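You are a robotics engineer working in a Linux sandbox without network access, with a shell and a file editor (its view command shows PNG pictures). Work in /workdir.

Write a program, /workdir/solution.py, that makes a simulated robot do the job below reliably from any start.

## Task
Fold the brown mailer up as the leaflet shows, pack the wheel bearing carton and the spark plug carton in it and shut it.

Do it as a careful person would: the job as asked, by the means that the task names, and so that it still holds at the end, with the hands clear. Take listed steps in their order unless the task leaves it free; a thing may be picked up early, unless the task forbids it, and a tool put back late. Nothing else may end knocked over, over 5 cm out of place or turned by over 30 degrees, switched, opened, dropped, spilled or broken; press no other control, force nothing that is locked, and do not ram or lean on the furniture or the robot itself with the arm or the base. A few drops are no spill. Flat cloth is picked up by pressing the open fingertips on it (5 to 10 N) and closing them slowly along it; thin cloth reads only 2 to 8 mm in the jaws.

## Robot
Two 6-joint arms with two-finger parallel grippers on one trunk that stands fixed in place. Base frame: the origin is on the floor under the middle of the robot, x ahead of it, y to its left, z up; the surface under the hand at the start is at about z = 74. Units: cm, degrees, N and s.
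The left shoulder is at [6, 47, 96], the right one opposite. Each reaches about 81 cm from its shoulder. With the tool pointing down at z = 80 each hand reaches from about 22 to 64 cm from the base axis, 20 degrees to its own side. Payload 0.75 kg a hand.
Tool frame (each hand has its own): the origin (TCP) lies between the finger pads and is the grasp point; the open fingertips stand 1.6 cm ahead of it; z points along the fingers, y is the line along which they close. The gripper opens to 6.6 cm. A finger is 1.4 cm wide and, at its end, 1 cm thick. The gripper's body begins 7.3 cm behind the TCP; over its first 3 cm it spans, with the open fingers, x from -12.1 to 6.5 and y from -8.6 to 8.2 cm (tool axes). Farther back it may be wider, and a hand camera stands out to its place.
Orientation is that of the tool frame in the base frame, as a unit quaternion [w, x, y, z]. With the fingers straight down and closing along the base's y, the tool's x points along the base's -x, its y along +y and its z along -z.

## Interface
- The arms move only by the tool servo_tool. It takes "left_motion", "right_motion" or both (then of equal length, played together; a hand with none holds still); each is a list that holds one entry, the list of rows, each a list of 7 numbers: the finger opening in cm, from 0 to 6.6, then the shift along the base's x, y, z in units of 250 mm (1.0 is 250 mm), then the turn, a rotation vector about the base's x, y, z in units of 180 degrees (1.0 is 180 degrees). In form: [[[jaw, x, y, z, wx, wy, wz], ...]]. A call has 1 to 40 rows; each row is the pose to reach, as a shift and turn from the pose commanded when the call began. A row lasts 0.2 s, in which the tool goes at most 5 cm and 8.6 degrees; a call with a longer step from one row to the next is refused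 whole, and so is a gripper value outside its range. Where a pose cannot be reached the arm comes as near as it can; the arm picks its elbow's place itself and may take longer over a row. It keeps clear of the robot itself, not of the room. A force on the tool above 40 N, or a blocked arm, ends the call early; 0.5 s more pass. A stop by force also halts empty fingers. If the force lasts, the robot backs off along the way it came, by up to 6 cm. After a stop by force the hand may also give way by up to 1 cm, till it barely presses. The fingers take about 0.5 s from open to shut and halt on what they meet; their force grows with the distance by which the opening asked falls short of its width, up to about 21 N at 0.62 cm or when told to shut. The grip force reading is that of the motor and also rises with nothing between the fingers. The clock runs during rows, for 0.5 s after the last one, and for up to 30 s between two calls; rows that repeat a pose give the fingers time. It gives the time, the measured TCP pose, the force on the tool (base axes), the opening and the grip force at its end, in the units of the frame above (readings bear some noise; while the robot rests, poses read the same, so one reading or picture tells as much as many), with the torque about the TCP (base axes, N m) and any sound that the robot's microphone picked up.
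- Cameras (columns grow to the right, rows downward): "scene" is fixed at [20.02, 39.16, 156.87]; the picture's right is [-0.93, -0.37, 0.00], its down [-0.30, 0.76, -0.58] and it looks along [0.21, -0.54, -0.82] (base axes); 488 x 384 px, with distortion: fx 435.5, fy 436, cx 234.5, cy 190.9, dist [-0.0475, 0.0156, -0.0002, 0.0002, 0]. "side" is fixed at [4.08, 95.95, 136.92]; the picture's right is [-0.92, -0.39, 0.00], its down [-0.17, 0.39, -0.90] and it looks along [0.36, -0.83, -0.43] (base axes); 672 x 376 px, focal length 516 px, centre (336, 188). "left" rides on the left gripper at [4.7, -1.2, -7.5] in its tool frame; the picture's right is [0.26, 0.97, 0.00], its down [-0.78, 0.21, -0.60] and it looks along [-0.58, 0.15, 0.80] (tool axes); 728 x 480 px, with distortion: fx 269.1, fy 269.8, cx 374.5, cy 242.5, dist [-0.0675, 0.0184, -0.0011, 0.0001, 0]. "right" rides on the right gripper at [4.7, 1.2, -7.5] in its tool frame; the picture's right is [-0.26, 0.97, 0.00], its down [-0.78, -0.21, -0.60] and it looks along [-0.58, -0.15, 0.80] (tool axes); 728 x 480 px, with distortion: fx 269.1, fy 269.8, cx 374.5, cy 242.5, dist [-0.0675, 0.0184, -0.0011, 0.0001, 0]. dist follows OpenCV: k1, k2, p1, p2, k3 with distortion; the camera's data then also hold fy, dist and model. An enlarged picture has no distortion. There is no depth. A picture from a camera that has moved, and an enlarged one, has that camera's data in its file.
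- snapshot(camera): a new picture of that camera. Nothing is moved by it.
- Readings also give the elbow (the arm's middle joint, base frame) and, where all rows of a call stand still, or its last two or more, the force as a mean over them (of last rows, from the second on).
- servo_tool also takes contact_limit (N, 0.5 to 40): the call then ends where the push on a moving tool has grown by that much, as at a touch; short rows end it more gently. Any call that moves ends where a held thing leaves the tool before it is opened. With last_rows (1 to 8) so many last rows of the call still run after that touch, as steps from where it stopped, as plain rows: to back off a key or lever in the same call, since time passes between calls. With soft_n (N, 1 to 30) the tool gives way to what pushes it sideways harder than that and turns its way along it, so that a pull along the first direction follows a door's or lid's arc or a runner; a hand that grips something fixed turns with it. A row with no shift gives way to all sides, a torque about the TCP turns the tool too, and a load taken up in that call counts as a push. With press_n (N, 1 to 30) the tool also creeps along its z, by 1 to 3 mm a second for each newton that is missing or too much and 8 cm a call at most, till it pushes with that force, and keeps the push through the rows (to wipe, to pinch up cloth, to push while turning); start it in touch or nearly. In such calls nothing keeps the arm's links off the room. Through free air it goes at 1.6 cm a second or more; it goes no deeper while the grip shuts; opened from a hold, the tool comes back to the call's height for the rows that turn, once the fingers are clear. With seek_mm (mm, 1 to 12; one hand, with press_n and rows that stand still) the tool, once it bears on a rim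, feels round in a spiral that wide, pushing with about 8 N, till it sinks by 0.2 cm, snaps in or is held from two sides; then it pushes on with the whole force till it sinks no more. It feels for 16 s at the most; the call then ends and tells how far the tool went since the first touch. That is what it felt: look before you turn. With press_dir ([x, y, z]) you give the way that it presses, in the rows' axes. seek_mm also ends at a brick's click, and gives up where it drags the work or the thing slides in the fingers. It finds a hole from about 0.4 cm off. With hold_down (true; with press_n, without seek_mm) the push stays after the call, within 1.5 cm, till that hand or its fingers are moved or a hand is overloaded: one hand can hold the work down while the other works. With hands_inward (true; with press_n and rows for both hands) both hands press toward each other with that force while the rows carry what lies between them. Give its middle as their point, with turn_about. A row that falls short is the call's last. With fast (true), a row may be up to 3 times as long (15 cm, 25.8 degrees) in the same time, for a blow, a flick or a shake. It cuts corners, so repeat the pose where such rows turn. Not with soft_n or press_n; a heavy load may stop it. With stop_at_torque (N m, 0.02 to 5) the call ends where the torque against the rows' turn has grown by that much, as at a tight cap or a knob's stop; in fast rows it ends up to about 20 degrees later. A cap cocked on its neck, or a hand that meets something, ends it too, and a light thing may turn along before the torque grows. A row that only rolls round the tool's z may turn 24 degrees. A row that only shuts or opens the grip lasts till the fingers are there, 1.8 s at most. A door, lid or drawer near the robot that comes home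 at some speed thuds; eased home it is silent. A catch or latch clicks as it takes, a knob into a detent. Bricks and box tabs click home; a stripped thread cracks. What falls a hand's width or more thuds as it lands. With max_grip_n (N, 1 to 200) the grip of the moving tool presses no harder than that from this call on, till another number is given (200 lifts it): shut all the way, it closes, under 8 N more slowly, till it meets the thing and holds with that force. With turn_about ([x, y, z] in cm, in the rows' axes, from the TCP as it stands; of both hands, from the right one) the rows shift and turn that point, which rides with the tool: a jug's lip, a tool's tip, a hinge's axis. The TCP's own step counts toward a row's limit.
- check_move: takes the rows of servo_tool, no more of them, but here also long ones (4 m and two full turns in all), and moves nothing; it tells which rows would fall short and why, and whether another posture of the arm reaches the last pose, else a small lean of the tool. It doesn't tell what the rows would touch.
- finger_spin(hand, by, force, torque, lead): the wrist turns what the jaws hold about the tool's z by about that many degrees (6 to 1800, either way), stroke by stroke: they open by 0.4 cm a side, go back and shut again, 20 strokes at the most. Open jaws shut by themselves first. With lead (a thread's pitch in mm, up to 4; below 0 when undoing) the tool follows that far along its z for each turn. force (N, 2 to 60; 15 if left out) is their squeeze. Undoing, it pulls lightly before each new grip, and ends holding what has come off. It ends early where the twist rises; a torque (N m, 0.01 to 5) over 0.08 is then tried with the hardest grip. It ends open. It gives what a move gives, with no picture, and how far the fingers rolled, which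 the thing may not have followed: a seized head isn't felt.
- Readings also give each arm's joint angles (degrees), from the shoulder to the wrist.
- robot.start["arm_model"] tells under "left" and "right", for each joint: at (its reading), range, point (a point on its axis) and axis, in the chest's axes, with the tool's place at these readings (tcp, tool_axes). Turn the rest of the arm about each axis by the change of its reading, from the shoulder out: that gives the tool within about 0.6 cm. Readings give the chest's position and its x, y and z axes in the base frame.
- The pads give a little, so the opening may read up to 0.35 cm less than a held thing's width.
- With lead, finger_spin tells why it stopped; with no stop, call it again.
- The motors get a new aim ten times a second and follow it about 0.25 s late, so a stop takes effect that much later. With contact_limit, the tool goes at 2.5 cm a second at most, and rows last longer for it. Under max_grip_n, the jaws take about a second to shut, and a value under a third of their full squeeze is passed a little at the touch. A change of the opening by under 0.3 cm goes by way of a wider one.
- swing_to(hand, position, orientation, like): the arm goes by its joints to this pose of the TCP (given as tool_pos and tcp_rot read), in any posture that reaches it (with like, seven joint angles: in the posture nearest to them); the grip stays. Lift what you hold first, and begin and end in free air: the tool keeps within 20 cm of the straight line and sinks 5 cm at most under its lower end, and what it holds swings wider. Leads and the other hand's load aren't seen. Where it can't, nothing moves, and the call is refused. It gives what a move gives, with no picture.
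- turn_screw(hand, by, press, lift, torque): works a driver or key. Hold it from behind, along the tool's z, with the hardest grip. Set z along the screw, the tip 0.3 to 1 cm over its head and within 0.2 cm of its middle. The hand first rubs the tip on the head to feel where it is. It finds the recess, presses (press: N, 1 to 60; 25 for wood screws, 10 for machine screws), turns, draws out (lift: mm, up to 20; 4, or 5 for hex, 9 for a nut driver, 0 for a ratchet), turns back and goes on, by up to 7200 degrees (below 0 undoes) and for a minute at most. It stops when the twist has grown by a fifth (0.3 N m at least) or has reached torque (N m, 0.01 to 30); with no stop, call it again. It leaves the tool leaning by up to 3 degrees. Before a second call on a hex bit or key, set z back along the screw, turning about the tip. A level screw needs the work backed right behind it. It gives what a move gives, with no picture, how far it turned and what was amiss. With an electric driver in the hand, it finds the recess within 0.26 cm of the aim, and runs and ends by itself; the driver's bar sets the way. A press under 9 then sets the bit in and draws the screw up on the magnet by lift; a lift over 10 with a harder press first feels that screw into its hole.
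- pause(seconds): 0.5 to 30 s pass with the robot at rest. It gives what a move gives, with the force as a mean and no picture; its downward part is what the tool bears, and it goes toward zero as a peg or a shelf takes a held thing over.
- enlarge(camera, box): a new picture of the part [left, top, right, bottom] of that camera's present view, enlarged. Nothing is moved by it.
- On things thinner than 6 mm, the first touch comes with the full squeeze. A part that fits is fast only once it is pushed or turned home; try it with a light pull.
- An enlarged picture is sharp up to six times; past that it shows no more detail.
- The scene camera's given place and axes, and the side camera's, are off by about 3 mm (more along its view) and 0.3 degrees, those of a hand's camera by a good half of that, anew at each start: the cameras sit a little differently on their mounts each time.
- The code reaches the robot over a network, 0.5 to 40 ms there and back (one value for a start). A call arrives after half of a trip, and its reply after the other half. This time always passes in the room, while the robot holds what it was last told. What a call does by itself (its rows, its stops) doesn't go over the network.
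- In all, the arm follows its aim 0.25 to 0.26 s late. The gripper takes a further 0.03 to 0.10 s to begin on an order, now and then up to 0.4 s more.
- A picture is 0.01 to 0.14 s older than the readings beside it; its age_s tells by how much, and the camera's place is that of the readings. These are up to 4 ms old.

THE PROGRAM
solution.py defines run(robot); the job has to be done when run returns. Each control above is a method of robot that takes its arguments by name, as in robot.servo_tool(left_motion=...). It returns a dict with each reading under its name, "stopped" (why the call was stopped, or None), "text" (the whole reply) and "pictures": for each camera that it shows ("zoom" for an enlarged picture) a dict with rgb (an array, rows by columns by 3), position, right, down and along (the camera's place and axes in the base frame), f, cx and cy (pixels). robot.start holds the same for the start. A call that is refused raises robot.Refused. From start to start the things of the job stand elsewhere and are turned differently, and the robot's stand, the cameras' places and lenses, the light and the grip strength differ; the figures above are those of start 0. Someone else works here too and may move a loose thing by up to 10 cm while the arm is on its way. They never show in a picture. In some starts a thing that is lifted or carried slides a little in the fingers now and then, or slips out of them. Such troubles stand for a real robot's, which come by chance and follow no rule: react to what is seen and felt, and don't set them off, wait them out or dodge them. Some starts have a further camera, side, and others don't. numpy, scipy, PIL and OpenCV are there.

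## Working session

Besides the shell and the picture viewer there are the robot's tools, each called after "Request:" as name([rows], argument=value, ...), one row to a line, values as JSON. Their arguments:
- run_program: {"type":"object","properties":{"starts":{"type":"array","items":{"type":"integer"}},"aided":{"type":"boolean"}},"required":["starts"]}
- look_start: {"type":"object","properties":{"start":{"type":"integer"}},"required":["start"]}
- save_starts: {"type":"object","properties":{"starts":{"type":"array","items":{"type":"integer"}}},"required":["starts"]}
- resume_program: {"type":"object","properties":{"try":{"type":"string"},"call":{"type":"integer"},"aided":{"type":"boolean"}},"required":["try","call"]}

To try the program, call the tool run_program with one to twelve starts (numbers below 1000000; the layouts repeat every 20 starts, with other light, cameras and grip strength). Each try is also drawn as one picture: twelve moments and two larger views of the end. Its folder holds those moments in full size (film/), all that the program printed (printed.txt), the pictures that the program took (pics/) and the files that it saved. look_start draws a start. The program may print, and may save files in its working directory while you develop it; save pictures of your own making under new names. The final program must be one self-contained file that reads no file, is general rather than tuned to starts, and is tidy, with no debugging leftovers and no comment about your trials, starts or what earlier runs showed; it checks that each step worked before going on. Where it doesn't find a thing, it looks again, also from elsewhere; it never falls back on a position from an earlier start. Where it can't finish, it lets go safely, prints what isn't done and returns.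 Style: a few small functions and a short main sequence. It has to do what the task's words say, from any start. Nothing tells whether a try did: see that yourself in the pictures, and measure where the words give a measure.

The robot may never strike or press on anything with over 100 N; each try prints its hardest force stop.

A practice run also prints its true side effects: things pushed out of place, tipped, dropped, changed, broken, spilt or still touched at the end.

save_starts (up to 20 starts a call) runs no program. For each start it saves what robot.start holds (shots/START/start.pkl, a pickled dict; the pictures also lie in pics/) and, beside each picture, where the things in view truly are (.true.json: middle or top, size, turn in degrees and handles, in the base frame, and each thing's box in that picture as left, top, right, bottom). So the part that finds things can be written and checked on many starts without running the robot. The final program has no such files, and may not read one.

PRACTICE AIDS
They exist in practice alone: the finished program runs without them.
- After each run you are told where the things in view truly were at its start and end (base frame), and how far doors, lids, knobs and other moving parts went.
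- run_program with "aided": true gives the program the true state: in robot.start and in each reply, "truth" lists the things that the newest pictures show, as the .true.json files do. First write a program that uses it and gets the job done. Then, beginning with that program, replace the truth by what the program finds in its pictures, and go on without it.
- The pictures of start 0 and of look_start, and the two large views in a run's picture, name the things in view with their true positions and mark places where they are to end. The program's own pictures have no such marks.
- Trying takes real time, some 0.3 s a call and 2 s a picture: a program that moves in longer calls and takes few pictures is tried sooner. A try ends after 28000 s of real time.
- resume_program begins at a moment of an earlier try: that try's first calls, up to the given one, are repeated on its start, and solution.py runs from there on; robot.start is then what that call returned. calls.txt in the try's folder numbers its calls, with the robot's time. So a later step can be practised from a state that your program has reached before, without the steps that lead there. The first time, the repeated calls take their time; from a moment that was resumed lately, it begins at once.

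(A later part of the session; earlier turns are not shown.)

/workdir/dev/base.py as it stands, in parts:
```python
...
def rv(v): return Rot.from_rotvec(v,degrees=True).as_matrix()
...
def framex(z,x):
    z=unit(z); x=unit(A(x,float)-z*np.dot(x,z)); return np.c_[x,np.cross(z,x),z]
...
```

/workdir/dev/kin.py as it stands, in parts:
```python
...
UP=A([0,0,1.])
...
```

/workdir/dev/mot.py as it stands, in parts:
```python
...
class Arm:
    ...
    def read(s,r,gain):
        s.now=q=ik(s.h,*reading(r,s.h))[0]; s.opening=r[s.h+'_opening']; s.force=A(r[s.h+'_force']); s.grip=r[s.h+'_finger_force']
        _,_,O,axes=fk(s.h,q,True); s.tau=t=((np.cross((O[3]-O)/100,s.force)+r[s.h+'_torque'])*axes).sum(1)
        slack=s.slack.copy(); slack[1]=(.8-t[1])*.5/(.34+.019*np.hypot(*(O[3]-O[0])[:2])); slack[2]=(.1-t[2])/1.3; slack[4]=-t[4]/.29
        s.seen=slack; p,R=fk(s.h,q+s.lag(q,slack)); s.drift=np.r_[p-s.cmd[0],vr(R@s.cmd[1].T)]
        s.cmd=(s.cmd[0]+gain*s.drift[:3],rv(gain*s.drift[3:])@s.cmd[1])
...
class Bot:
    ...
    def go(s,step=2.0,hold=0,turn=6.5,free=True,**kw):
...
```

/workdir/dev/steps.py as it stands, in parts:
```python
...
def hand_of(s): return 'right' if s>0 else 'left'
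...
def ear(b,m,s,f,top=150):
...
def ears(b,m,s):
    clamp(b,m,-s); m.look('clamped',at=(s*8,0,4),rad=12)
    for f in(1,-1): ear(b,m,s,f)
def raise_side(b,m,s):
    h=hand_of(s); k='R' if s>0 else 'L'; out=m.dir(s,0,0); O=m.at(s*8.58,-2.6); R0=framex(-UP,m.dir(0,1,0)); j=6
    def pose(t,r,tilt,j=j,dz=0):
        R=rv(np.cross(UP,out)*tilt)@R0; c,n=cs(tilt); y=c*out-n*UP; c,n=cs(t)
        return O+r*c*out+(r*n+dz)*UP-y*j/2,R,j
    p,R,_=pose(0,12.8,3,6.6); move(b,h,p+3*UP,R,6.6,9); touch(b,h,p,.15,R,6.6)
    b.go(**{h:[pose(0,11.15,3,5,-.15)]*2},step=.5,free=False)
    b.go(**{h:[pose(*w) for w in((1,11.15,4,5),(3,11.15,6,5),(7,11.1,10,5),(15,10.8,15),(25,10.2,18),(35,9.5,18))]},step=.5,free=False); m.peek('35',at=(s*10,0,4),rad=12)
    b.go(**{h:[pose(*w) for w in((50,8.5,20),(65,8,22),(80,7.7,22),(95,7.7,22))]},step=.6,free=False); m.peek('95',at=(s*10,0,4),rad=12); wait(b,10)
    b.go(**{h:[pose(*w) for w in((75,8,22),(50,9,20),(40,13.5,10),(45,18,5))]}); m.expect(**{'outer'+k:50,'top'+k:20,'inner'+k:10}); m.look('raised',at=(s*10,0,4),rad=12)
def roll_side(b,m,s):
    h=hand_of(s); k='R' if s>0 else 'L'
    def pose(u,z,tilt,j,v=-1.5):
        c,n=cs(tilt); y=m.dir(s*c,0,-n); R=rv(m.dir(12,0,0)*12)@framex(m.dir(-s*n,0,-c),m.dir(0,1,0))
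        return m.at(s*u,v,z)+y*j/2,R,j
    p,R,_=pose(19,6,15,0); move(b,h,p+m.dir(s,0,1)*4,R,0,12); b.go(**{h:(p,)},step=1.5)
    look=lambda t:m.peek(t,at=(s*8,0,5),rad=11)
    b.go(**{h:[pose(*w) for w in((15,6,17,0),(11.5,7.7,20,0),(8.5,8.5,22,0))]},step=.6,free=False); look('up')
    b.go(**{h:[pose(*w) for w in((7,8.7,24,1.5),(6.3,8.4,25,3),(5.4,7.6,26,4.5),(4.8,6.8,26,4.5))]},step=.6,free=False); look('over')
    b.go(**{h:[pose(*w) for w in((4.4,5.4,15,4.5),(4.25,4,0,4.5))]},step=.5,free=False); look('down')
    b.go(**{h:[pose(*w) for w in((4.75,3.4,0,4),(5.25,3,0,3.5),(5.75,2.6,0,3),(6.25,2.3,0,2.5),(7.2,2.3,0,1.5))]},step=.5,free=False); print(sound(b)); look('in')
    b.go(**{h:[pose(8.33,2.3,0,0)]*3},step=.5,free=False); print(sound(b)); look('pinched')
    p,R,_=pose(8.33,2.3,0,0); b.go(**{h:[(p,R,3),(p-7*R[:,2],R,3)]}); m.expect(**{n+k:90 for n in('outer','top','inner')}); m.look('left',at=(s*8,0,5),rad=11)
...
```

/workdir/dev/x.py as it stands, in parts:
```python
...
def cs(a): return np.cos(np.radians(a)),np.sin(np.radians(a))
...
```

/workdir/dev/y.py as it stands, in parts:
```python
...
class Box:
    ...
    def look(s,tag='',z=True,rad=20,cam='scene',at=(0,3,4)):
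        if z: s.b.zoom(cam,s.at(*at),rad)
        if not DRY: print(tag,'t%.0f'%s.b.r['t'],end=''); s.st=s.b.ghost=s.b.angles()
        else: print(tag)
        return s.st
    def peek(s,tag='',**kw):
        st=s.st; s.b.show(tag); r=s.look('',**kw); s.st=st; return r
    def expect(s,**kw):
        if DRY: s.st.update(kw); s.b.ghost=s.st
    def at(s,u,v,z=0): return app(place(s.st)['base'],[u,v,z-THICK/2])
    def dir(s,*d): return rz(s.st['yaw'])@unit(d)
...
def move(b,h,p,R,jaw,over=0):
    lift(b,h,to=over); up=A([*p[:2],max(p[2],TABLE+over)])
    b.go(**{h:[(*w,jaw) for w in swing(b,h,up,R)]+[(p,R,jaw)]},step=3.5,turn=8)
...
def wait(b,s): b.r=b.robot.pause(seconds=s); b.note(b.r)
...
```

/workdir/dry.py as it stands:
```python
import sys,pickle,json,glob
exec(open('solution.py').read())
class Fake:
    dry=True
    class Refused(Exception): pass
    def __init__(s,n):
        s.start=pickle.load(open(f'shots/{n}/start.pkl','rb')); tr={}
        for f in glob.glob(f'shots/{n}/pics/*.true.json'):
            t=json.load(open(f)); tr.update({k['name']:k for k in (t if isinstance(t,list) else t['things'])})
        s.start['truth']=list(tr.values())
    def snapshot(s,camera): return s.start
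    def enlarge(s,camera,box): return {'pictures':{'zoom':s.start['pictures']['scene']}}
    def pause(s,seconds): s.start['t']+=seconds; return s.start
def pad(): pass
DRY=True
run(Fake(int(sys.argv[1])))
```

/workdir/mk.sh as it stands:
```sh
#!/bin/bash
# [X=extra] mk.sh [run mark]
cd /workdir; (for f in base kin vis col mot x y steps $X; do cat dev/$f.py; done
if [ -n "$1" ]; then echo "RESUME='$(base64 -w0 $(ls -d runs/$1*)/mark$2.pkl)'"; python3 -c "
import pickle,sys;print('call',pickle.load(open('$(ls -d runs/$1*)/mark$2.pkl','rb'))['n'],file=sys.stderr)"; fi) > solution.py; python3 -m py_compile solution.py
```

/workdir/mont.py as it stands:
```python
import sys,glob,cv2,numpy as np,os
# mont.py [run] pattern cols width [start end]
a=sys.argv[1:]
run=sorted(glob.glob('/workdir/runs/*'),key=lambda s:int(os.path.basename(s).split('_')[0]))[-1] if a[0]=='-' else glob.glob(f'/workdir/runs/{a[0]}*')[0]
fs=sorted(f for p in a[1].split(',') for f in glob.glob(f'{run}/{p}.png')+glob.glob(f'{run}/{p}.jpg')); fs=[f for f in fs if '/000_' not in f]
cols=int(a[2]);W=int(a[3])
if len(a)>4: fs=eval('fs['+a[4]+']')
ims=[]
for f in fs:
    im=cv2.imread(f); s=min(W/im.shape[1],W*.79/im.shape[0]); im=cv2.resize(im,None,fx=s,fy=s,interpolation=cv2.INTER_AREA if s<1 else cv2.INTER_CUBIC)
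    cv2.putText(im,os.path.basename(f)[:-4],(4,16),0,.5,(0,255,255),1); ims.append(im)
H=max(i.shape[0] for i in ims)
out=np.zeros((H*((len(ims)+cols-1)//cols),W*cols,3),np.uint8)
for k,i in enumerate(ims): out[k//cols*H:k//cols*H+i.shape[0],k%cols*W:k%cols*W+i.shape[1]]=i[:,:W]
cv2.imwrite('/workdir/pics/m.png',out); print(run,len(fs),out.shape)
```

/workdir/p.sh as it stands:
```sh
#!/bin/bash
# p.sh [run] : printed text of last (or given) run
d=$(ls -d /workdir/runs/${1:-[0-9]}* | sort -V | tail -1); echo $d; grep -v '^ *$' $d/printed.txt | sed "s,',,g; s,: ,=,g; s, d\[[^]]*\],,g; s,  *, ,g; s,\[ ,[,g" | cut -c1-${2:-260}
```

```bash
cd /workdir && python3 mont.py 036 'pics/*' 7 280 && ./p.sh 036 170 | grep -v '^MARK'
```

```text
/workdir/runs/036_start18 32 (1105, 1960, 3)
/workdir/runs/036_start18
===== clear []
gripped g33.4 t5 |r [37.2 -27. 74.3] e[0.05 0.01 -0.04] F[3. 2. 0.] j2.1
gripped g32.5 t19 |r [47.6 -21.7 74.5] e[0.21 0. 0.15] F[1. -0. -0.] j4.2
STOP stopped in row 2 (right hand)=the held thing left the tool; the commanded pose is now the measured one []
===== align []
STOP stopped in row 5 (right hand)=the force on the tool passed its limit at 40 N (the readings are from after the stop); the commanded pose is now the measured one []
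dragged t40 |l [34.8 11.7 74.3] e[-0. -0. -0.] F[2. -0. 1.] j0.0 |r [33.2 -12.9 74.2] e[-0. -0. -0.] F[0. -0. -1.] j0.0
aligned t42 {topR=1.3, topL=1.0, x=33.7, y=-0.6, yaw=-94.4}
dragged t50 |l [36.6 12. 74.3] e[0.15 -0.53 1.12] F[-14. 13. 19.] j0.0 |r [36.4 -12.2 74.1] e[-0.13 0.31 0.98] F[-18. -15. 20.] j0.0
aligned t52 {topR=1.2, topL=1.0, x=36.4, y=-0.1, yaw=-90.8}
===== wing []
 t60 {topR=1.0, topL=1.0, x=36.7, y=-0.3, yaw=-91.1}
in g2.4 t69 |r [52.4 -10.7 74. ] e[0.13 -0.66 -0.02] F[-25. -22. 5.] j5.1
hooked t74 {topR=1.0, wingR=1.2, topL=1.0, x=36.8, y=-0.4, yaw=-91.1}
let go t75 {topR=1.0, wingR=1.2, topL=1.0, x=36.8, y=-0.4, yaw=-91.1}
 t75 {topR=1.0, wingR=1.2, topL=1.0, x=36.8, y=-0.4, yaw=-91.1}
in g4.0 t83 |r [52.5 -10.7 73.9] e[0.08 -0.77 -0.05] F[-28. -25. 7.] j5.1
hooked t88 {topR=1.0, wingR=75.7, topL=1.0, x=37.1, y=-0.6, yaw=-90.1}
let go t89 {topR=0.9, wingR=35.8, topL=1.0, x=37.1, y=-0.6, yaw=-90.0}
===== prime []
 t98 {topR=0.9, wingR=35.7, topL=1.0, x=37.0, y=-0.8, yaw=-89.4}
tipped t111 |l [31.5 -2. 74.3] e[0.37 -0.38 0.87] F[-4. 7. 11.] j0.0 |r [44.2 -10.3 90.1] e[0.23 -0.06 -0.25] F[13. 7. -6.] j0.2
 t111 {front=47.0, back=4.9, lid=-0.9, topR=0.9, wingR=47.5, topL=0.9, x=35.8, y=-1.0, yaw=-89.2}
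primed t116 {front=14.7, topR=0.9, wingR=35.5, topL=0.9, x=37.0, y=-0.7, yaw=-89.3}
===== front []
held t123 {front=14.7, topR=0.9, wingR=35.5, topL=0.9, x=37.2, y=-0.9, yaw=-89.0}
68 t134 |l [38.6 -0.5 74.6] e[0.61 -0.39 1.09] F[-3. 5. 8.] j0.0 |r [31.8 -5.1 78.7] e[-0.39 0.07 -0.13] F[-6. -3. -8.] j3.0
 t134 {front=59.4, topR=0.7, wingR=35.5, topL=0.8, x=37.6, y=-1.0, yaw=-87.8}
pinched g33.0 t137 |l [38.6 -0.6 74.6] e[0.6 -0.42 1.08] F[-4. 4. 8.] j0.0 |r [31.8 -5. 77.4] e[0.23 0.22 0.13] F[4. 2. 6.] j0.2
 t137 {front=68.8, topR=0.6, wingR=35.5, topL=0.8, x=37.6, y=-1.0, yaw=-87.8}
 !! {rtable=0.2, rbearR=0.8}
135 t144 |l [36.8 17. 84.3] e[-0.03 -0.11 0.34] F[8. -6. -6.] j0.0 |r [35.5 -5. 76.7] e[0.25 0.1 0.51] F[-14. -10. 10.] j0.1
 t144 {front=140.5, outerR=4.8, topR=0.6, fearR=-6.1, bearR=4.6, wingR=35.5, outerL=-1.1, topL=0.8, fearL=-1.0, x=37.5, y=-1.6, yaw=-94.8}
front t175 {front=84.4, fearR=-1.4, bearR=1.3, wingR=35.2, topL=0.8, fearL=-0.9, bearL=1.3, x=37.4, y=-1.3, yaw=-89.2}
===== back []
 t185 {front=86.9, fearR=-1.4, bearR=1.3, wingR=35.2, topL=0.8, fearL=-0.9, bearL=1.3, x=37.4, y=-1.3, yaw=-89.2}
100 t199 |l [37.6 -0.2 74.8] e[0.7 -0.4 1.1] F[-2. 4. 9.] j0.0 |r [40.5 -11.7 84.6] e[0.57 -0.31 0.09] F[13. -0. -8.] j0.3
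 t199 {front=91.4, back=88.1, lid=6.8, fearR=-1.4, bearR=1.3, wingR=14.7, topL=0.7, fearL=-0.9, bearL=1.3, x=37.5, y=-1.4, yaw=-88.3}
top t211 |l [32.1 22.6 86.2] e[0.1 -0.05 0.19] F[7. -8. -5.] j0.0 |r [35. -11.4 82. ] e[0.15 0.1 0.05] F[4. 1. 4.] j0.1
 t211 {front=84.2, back=126.1, lid=9.2, fearR=-1.4, bearR=1.1, wingR=-8.4, topL=0.7, fearL=-0.9, bearL=1.3, wingL=1.3, x=36.6, y=-0.8, yaw=-89.2}
back t239 |l [32.1 22.7 86.4] e[0.04 0.09 0.37] F[3. -2. -3.] j0.0 |r [42.3 -11.4 84.7] e[-0.09 -0.04 -0.06] F[-12. -4. 5.] j0.1
 t239 {front=84.2, back=82.6, lid=2.1, outerR=2.4, topR=0.8, innerR=0.6, fearR=-1.3, wingR=7.7, topL=0.7, fearL=-0.9, bearL=1.3, wingL=1.2, x=37.0, y=-0.6, yaw=-86.1}
free t241 {front=84.2, back=82.6, lid=0.9, topR=0.8, innerR=0.6, fearR=-1.3, wingR=8.6, fearL=-0.9, bearL=1.3, wingL=1.2, x=37.0, y=-0.7, yaw=-87.8}
===== ears [-1]
clamp g32.9 t248 {front=85.2, back=74.7, lid=0.9, topR=0.8, innerR=0.6, fearR=-1.3, wingR=8.6, fearL=-0.9, bearL=1.3, wingL=1.2, x=37.0, y=-0.7, yaw=-87.7}
recentred t250 {front=85.0, back=73.9, lid=0.9, topR=0.8, innerR=0.6, fearR=-1.3, wingR=8.6, fearL=-0.9, bearL=1.3, wingL=1.2, x=37.7, y=-3.1, yaw=-90.4}
pressed t251 |r [32.8 -7.4 78.1] e[0.25 0.14 0.85] F[-5. -7. 18.] j0.1
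clamped t251 {front=85.8, back=73.9, lid=0.9, outerR=0.6, topR=0.8, innerR=0.6, fearR=-1.3, wingR=8.6, fearL=-0.9, bearL=1.3, wingL=1.2, x=37.8, y=-3.0, yaw=-91.0}
 !! {lJ6lo=0.9}
bearL t262 |l [40.2 3.1 76.2] e[-0.07 0.01 -0.11] F[-8. 12. 6.] j0.0 |r [32.8 -7.3 78.1] e[0.28 0.2 0.86] F[-4. -4. 16.] j0.1
 t262 {front=85.4, back=77.3, lid=0.6, outerR=0.6, topR=0.8, innerR=0.6, fearR=-1.3, wingR=8.6, fearL=-0.8, bearL=141.6, wingL=1.2, x=37.8, y=-3.0, yaw=-90.8}
bearL t280 {front=85.0, back=70.7, lid=0.6, outerR=0.6, topR=0.7, innerR=0.6, fearR=-1.3, wingR=8.6, fearL=-0.8, bearL=84.8, wingL=1.2, x=37.9, y=-2.9, yaw=-91.0}
fearL t289 |l [36.5 4. 76.3] e[0.71 0.6 -0.03] F[-1. 14. 6.] j0.0 |r [32.9 -7.2 78.1] e[0.4 0.25 0.84] F[-2. -3. 15.] j0.1
 t289 {front=84.8, back=70.7, lid=0.6, topR=0.7, innerR=0.6, fearR=-1.3, wingR=7.1, fearL=154.3, bearL=84.8, wingL=1.2, x=38.0, y=-3.0, yaw=-91.4}
fearL t307 {front=84.0, back=70.7, lid=0.6, topR=0.7, innerR=0.6, fearR=-1.2, wingR=7.1, fearL=92.0, bearL=84.8, wingL=1.2, x=38.0, y=-2.9, yaw=-90.6}
===== unclamp [1]
===== ears [1]
clamp g32.4 t324 {front=86.0, back=70.5, lid=0.6, topR=0.7, innerR=0.6, fearR=-1.2, wingR=7.1, fearL=91.9, bearL=84.8, wingL=1.2, x=37.9, y=-3.2, yaw=-90.8}
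recentred t326 {front=85.3, back=70.4, lid=0.6, topR=0.7, innerR=0.6, fearR=-1.2, wingR=7.1, fearL=91.9, bearL=84.8, wingL=1.1, x=37.6, y=0.9, yaw=-90.0}
pressed t327 |l [32.9 5.6 78. ] e[0.15 -0.14 0.76] F[-4. 3. 13.] j0.1
clamped t327 {front=85.6, back=70.4, lid=0.6, topR=0.7, innerR=0.6, fearR=-1.2, wingR=7.1, outerL=0.8, fearL=91.9, bearL=84.8, wingL=1.1, x=37.7, y=0.9, yaw=-89.8}
bearR t340 |l [33.3 5.8 78. ] e[0.53 0. 0.75] F[-1. 5. 12.] j0.1 |r [39.9 -4.8 76.8] e[-0.26 0.51 0.53] F[-9. -13. 7.] j0.0
 t340 {front=87.0, back=73.8, topR=0.7, innerR=0.6, fearR=46.6, bearR=125.5, wingR=7.1, fearL=91.9, bearL=84.8, wingL=1.1, x=38.2, y=1.2, yaw=-87.0}
bearR t358 {front=86.5, back=71.2, topR=0.7, fearR=23.3, bearR=76.3, wingR=7.1, fearL=91.9, bearL=84.7, wingL=1.1, x=38.2, y=1.2, yaw=-87.4}
fearR t368 |l [33.3 5.7 78. ] e[0.57 -0.06 0.76] F[-1. 4. 12.] j0.1 |r [36.7 -5.5 76.3] e[0.42 -0.37 -0.02] F[-4. -13. 5.] j0.0
 t368 {front=85.9, back=71.2, topR=0.7, fearR=155.0, bearR=76.3, wingR=7.1, fearL=91.9, bearL=84.7, wingL=1.1, x=38.2, y=1.1, yaw=-88.0}
fearR t386 {front=85.2, back=71.2, topR=0.7, fearR=92.8, bearR=76.3, wingR=7.1, fearL=91.9, bearL=84.7, wingL=1.1, x=38.2, y=1.0, yaw=-88.9}
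===== raise_side [1]
35 t402 |l [33.3 5.7 78. ] e[0.53 -0.11 0.75] F[1. 1. 10.] j0.1 |r [35.8 -12.7 80.5] e[-0.05 -0.05 0.12] F[-2. -2. -7.] j6.0
 t402 {front=85.3, back=71.2, topR=0.7, innerR=0.6, fearR=92.8, bearR=76.3, wingR=7.1, fearL=91.9, bearL=84.7, wingL=1.1, x=38.2, y=1.0, yaw=-89.0}
95 t406 |l [33.3 5.6 78. ] e[0.52 -0.14 0.73] F[-1. 2. 11.] j0.1 |r [35.5 -4.4 82.6] e[-0.14 -0.19 -0.19] F[-10. -12. 0.] j6.0
 t406 {front=85.3, back=71.2, topR=0.6, innerR=0.6, fearR=92.8, bearR=76.3, wingR=7.1, fearL=91.9, bearL=84.7, wingL=1.1, x=38.2, y=0.9, yaw=-89.0}
raised t420 {front=85.2, back=71.2, topR=0.6, innerR=0.6, fearR=92.8, bearR=76.3, wingR=7.1, fearL=91.9, bearL=84.7, wingL=1.0, x=38.2, y=0.9, yaw=-89.0}
===== roll_side [1]
up t427 |l [33.3 5.6 78. ] e[0.51 -0.17 0.73] F[-0. 1. 11.] j0.1 |r [36.6 -7.8 82.3] e[-0.21 -0.17 -0.21] F[-8. -10. 1.] j0.0
 t427 {front=85.2, back=71.2, topR=0.6, innerR=0.6, fearR=92.8, bearR=76.3, wingR=7.1, fearL=91.8, bearL=84.7, wingL=1.0, x=38.2, y=0.9, yaw=-89.0}
over t430 |l [33.3 5.6 78. ] e[0.51 -0.17 0.73] F[0. 2. 10.] j0.1 |r [36.7 -6.1 79.5] e[-0.05 -0.13 -0.28] F[-8. -9. 4.] j4.5
 t430 {front=85.2, back=71.2, topR=0.6, innerR=0.6, fearR=92.8, bearR=76.3, wingR=7.1, fearL=91.8, bearL=84.7, wingL=1.0, x=38.2, y=0.9, yaw=-89.0}
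down t432 |l [33.3 5.6 78. ] e[0.51 -0.17 0.73] F[-0. 1. 10.] j0.1 |r [36.7 -5.8 77.8] e[-0.08 -0.19 -0.2 ] F[-9. -15. 2.] j4.5
 t432 {front=85.2, back=71.2, topR=0.6, innerR=0.6, fearR=92.8, bearR=76.3, wingR=7.1, fearL=91.8, bearL=84.7, wingL=1.0, x=38.2, y=0.9, yaw=-89.0}
[]
in t434 |l [33.3 5.6 78. ] e[0.51 -0.17 0.73] F[0. 1. 10.] j0.1 |r [36.9 -7.1 76.3] e[0.06 -0.07 0.01] F[10. 14. -6.] j1.5
 t434 {front=85.2, back=71.2, topR=0.6, innerR=0.6, fearR=92.9, bearR=76.3, wingR=7.1, fearL=91.8, bearL=84.7, wingL=1.0, x=38.2, y=0.9, yaw=-89.1}
[]
pinched t435 |l [33.3 5.6 78. ] e[0.54 -0.15 0.73] F[0. 1. 10.] j0.1 |r [36.9 -7.5 76.4] e[0.12 -0.01 0.11] F[10. 16. -1.] j0.1
 t435 {front=85.3, back=71.2, topR=0.6, innerR=0.6, fearR=89.4, bearR=76.3, wingR=7.1, fearL=91.8, bearL=84.7, wingL=1.0, x=38.2, y=0.9, yaw=-89.0}
left t437 {front=85.2, back=71.2, topR=0.6, innerR=0.6, fearR=89.4, bearR=76.3, wingR=7.1, fearL=91.8, bearL=84.7, wingL=1.0, x=38.2, y=0.9, yaw=-89.0}
```

View /workdir/pics/m.png

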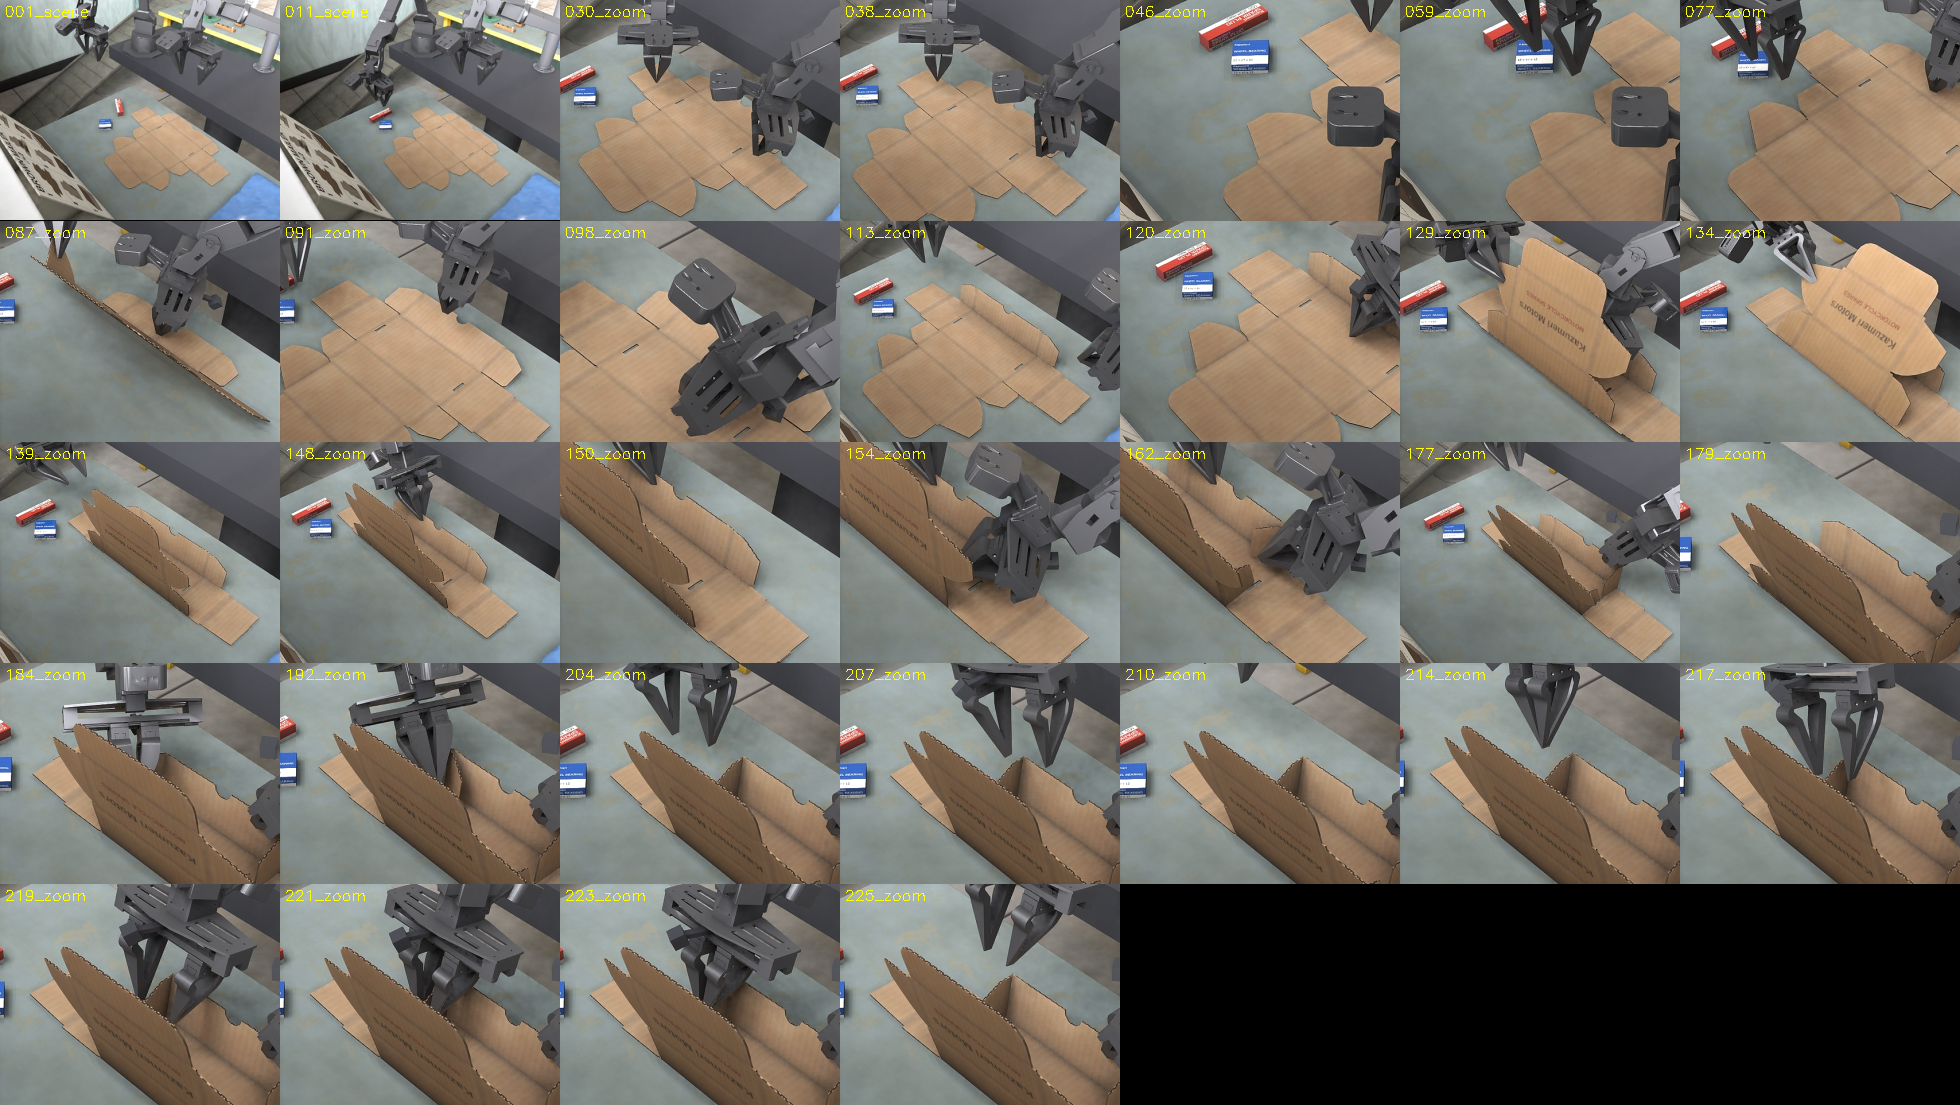

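```bash
cd /workdir && python3 - <<'E'
s=open('dev/steps.py').read()
i=s.index('def raise_side'); j=s.index('def roll_side')
s=s[:i]+'''def raise_side(b,m,s):
    h=hand_of(s); g=hand_of(-s); k='R' if s>0 else 'L'; out=m.dir(s,0,0); O=m.at(s*8.58,-2); R=rv(np.cross(UP,out)*35)@framex(-UP,m.dir(0,-1,0)); j=5
    def pose(t,r):
        c,n=cs(35); y=c*out-n*UP; c,n=cs(t)
        return O+r*(c*out+n*UP)-y*j/2,R,j
    low=b.arm[g].goal[0]; p=pose(3.3,14)[0]; move(b,h,p+3*UP,R,j,9)
    b.go(**{g:(low+2.7*UP,),h:(p,)},step=.7,free=False); m.peek('lifted',at=(s*12,0,2),rad=12)
    b.go(**{h:pose(4,11.1)},step=.5,free=False); m.peek('under',at=(s*12,0,2),rad=12)
    b.go(**{g:(low,),h:pose(12,10.6)},step=.5,free=False)
    b.go(**{h:[pose(*w) for w in((25,9.8),(35,9.2))]},step=.5,free=False); m.peek('35',at=(s*10,0,4),rad=12)
    b.go(**{h:[pose(*w) for w in((50,8.5),(65,8),(85,7.7))]},step=.6,free=False); m.peek('85',at=(s*10,0,4),rad=12); wait(b,10)
    b.go(**{h:[pose(*w) for w in((70,8),(45,9),(30,13.5),(40,18))]}); m.expect(**{'outer'+k:50,'top'+k:20,'inner'+k:10}); m.look('raised',at=(s*10,0,4),rad=12)
'''+s[j:]
s=s.replace("for f in(1,-1): ear(b,m,s,f)","for f in(-1,1): ear(b,m,s,f,145 if f<0 else 153)")
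open('dev/steps.py','w').write(s)
E
./mk.sh && python3 dry.py 18 | grep -A1 '!!\|REACH\|Error' | cut -c1-100; ./mk.sh 036 8
```

```text
   !! {'rplat': 0.7}
68 t90 |l [37.5  0.5 73.5] e[-0.  0.  0.] d[-0.1  0.1  1.3] F[-0.  0. -0.] j0.0 |r [31.5 -4.2 78.9] 
--
   !! {'rtable': 0.2, 'rbearR': 0.9}
135 t97 |l [36.5 18.  84. ] e[-0.  0.  0.] d[-0.1  0.1  1.3] F[-0.  0. -0.] j0.0 |r [34.5 -4.2 76.2]
--
   !! {'llid': 0.8}
top t152 |l [31.5 24.  86. ] e[-0.  0.  0.] d[-0.1  0.1  1.3] F[-0.  0. -0.] j0.0 |r [ 33.8 -10.2  8
--
   !! {'lJ6lo': 0.8, 'lJ5': 0.9, 'ltuck': 1.0, 'lwingL': 0.9}
bearL t224 |l [40.   3.  76.3] e[-0.  0.  0.] d[-0.1  0.1  1.3] F[-0.  0. -0.] j0.0 |r [32.6 -7.5 77
--
   !! {'lJ5': 0.9}
bearL
--
   !! {'rtuck': 1.0, 'rwingR': 0.9}
bearR t293 |l [32.6  5.5 77.3] e[-0.  0.  0.] d[-0.1  0.1  1.3] F[-0.  0. -0.] j0.0 |r [40.  -5.  76
--
   !! {'rinnerR': 0.7}
[]
--
   !! {'rinnerR': 0.7}
[]
--
   !! {'rinnerR': 0.7}
leftcall 161
```

Request:
resume_program(try="036_start18", call=161, aided=true)

```text
start 18: the program ran to its end; ended at 433 s after 28 calls; force stops 1, the hardest at 40 N; side effects: none; picture: runs/037_start18/film.png
truly, at the start (base frame, cm): brown mailer middle [33.3, -0.6, 74.1], turned -94.0 degrees; wheel bearing carton middle [47.2, -22.3, 74.8], turned 144.0 degrees; brown mailer inside top [33.7, -0.6, 74.2], turned -94.0 degrees; spark plug carton middle [37.2, -27.0, 75.0], turned 60.0 degrees; brown mailer back wall middle [40.8, -1.1, 74.1], turned to -0.0 degrees (shut 90.0, open 0.0); brown mailer left outer wall middle [34.0, 10.9, 74.1], turned to -0.0 degrees (shut 90.0, open 0.0); brown mailer left back ear middle [41.3, 9.2, 74.1], turned to 0.0 degrees (shut 90.0, open 0.0); brown mailer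 right inner wall middle [32.1, -18.4, 74.1], turned to -0.0 degrees (shut 90.0, open 0.0); brown mailer front wall middle [25.8, -0.1, 74.1], turned to 0.0 degrees (shut 90.0, open 0.0); brown mailer left wall top middle [34.2, 14.1, 74.1], turned to -0.0 degrees (shut 90.0, open 0.0); brown mailer left front ear middle [26.6, 10.2, 74.1], turned to -0.0 degrees (shut 90.0, open 0.0); brown mailer right wall top middle [32.3, -15.3, 74.1], turned to -0.0 degrees (shut 90.0, open 0.0); brown mailer right lid wing middle [47.6, -11.5, 74.1], turned to 0.0 degrees (shut 90.0, open 0.0); brown mailer left inner wall middle [34.4, 17.2, 74.1], turned to -0.0 degrees (shut 90.0, open 0.0); brown mailer lid middle [48.2, -1.6, 74.1], turned to -0.0 degrees (shut 90.0, open 0.0); brown mailer right back ear middle [39.9, -11.4, 74.1], turned to 0.0 degrees (shut 90.0, open 0.0)
truly, at the end (base frame, cm): brown mailer middle [36.9, 0.2, 74.1], turned -92.0 degrees; wheel bearing carton middle [47.3, -21.8, 74.8], turned 140.0 degrees; brown mailer inside top [37.3, 0.2, 74.2], turned -92.0 degrees; spark plug carton middle [45.9, -27.2, 75.0], turned 0.0 degrees; brown mailer left outer wall middle [37.2, 11.8, 74.1], turned to -0.0 degrees (shut 90.0, open 0.0); brown mailer left front ear middle [29.8, 10.8, 74.1], turned to 0.1 degrees (shut 90.0, open 0.0); brown mailer left wall top middle [37.3, 15.0, 74.1], turned to 1.2 degrees (shut 90.0, open 0.0); brown mailer front wall middle [29.4, 0.5, 74.1], turned to 0.2 degrees (shut 90.0, open 0.0); brown mailer left back ear middle [44.5, 10.3, 74.1], turned to 0.1 degrees (shut 90.0, open 0.0); brown mailer left inner wall middle [37.4, 18.1, 74.2], turned to -0.0 degrees (shut 90.0, open 0.0); brown mailer right front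 ear middle [29.2, -9.8, 74.1], turned to 0.0 degrees (shut 90.0, open 0.0); brown mailer right outer wall middle [36.5, -11.3, 74.1], turned to -0.0 degrees (shut 90.0, open 0.0); brown mailer back wall middle [44.4, 0.0, 74.1], turned to -0.0 degrees (shut 90.0, open 0.0); brown mailer right wall top middle [36.4, -14.5, 74.1], turned to 1.1 degrees (shut 90.0, open 0.0); brown mailer right inner wall middle [36.3, -17.6, 74.2], turned to 0.0 degrees (shut 90.0, open 0.0); brown mailer right back ear middle [43.9, -10.3, 74.1], turned to 0.0 degrees (shut 90.0, open 0.0)
truly, parts that move: brown mailer back wall turns from 90 (shut) to 0 (open) degrees: -0 at the start, -0 to -0 on the way, -0 at the end; brown mailer left outer wall turns from 90 (shut) to 0 (open) degrees: -0 at the start, -0.1 to -0 on the way, -0 at the end; brown mailer left back ear turns from 90 (shut) to 0 (open) degrees: 0 at the start, 0 to 0.1 on the way, 0.1 at the end; brown mailer right inner wall turns from 90 (shut) to 0 (open) degrees: -0 at the start, -0 to -0 on the way, 0 at the end; brown mailer front wall turns from 90 (shut) to 0 (open) degrees: 0 at the start, 0 to 0.2 on the way, 0.2 at the end; brown mailer left wall top turns from 90 (shut) to 0 (open) degrees: -0 at the start, -0 to 1.4 on the way, 1.2 at the end; brown mailer left front ear turns from 90 (shut) to 0 (open) degrees: -0 at the start, -0 to 0.1 on the way, 0.1 at the end; brown mailer right wall top turns from 90 (shut) to 0 (open) degrees: -0 at the start, -0 to 1.3 on the way, 1.1 at the end
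32    {'topR': 1.1, 'wingR': 7.1, 'topL': 1.2, 'x': 36.9, 'y': 0.2, 'yaw': -91.8}
MARK 10 call 189
```

```bash
cd /workdir; python3 mont.py - 'pics/*' 4 470 && ./p.sh '' 200 | grep -v '^MARK' | sed 's/fearL.*wingL=[0-9.-]*//'
```

```text
/workdir/runs/037_start18 11 (1113, 1880, 3)
/workdir/runs/037_start18
===== raise_side [1]
lifted t386 |l [35.5 6.7 81.4] e[2.74 0.91 1.47] F[-2. 0. -9.] j0.0 |r [37.1 -19.6 79.7] e[0.52 -0.02 3.47] F[-3. -2. 5.] j5.0
 t386 {topR=1.1, wingR=7.1, topL=1.2, x=36.9, y=0.2, yaw=-91.8}
under t388 |l [35.5 6.6 81.5] e[2.78 0.84 1.58] F[0. -1. -7.] j0.0 |r [36.7 -16.9 79.5] e[0.22 -0.23 3.28] F[-9. -6. 4.] j5.0
 t388 {topR=1.1, wingR=7.1, topL=1.2, x=36.9, y=0.2, yaw=-91.8}
35 t393 |l [35.5 6.7 78.8] e[2.73 0.97 1.51] F[2. -2. 4.] j0.0 |r [36.7 -13.2 84.2] e[0.26 -0.08 3.45] F[-2. -2. -8.] j5.0
 t393 {topR=1.1, wingR=7.1, topL=1.2, x=36.9, y=0.2, yaw=-91.8}
85 t397 |l [35.4 6.8 78.7] e[2.68 1.03 1.41] F[1. -0. 4.] j0.0 |r [36.3 -6.6 86.3] e[0.03 -0.31 3.21] F[-10. -10. 1.] j5.0
 t397 {topR=1.1, wingR=7.1, topL=1.2, x=36.9, y=0.2, yaw=-91.8}
raised t410 {topR=1.1, wingR=7.1, topL=1.2, x=36.9, y=0.2, yaw=-91.8}
===== roll_side [1]
up t422 |l [35.4 6.9 78.4] e[2.64 1.17 1.1 ] F[-2. 2. 1.] j0.0 |r [34.9 -8.5 82.7] e[-0.18 -0.25 0.22] F[-7. -11. 1.] j0.0
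 t422 {topR=1.1, wingR=7.1, topL=1.2, x=36.9, y=0.2, yaw=-91.8}
over t425 |l [35.4 6.9 78.3] e[2.62 1.15 1.06] F[-3. 1. 2.] j0.0 |r [35.1 -6.7 80.1] e[-0.01 -0.21 0.3 ] F[-8. -9. 5.] j4.5
 t425 {topR=1.1, wingR=7.1, topL=1.2, x=36.9, y=0.2, yaw=-91.8}
down t427 |l [35.4 6.9 78.3] e[2.62 1.15 1.05] F[-2. 2. 2.] j0.0 |r [35.1 -6.4 78.3] e[-0.09 -0.19 0.26] F[-7. -14. 2.] j4.5
 t427 {topR=1.1, wingR=7.1, topL=1.2, x=36.9, y=0.2, yaw=-91.8}
[]
in t429 |l [35.4 6.9 78.3] e[2.62 1.15 1.03] F[-1. 2. 2.] j0.0 |r [35.2 -7.6 76.8] e[0.07 0.01 0.53] F[8. 14. -4.] j1.5
 t429 {topR=1.1, wingR=7.1, topL=1.2, x=36.9, y=0.2, yaw=-91.8}
[]
pinched t431 |l [35.4 6.9 78.3] e[2.61 1.16 1.02] F[-1. 2. 1.] j0.0 |r [35.2 -8. 76.9] e[0.12 -0. 0.57] F[8. 15. -5.] j0.0
 t431 {topR=1.1, wingR=7.1, topL=1.2, x=36.9, y=0.2, yaw=-91.8}
left t432 {topR=1.1, wingR=7.1, topL=1.2, x=36.9, y=0.2, yaw=-91.8}
```

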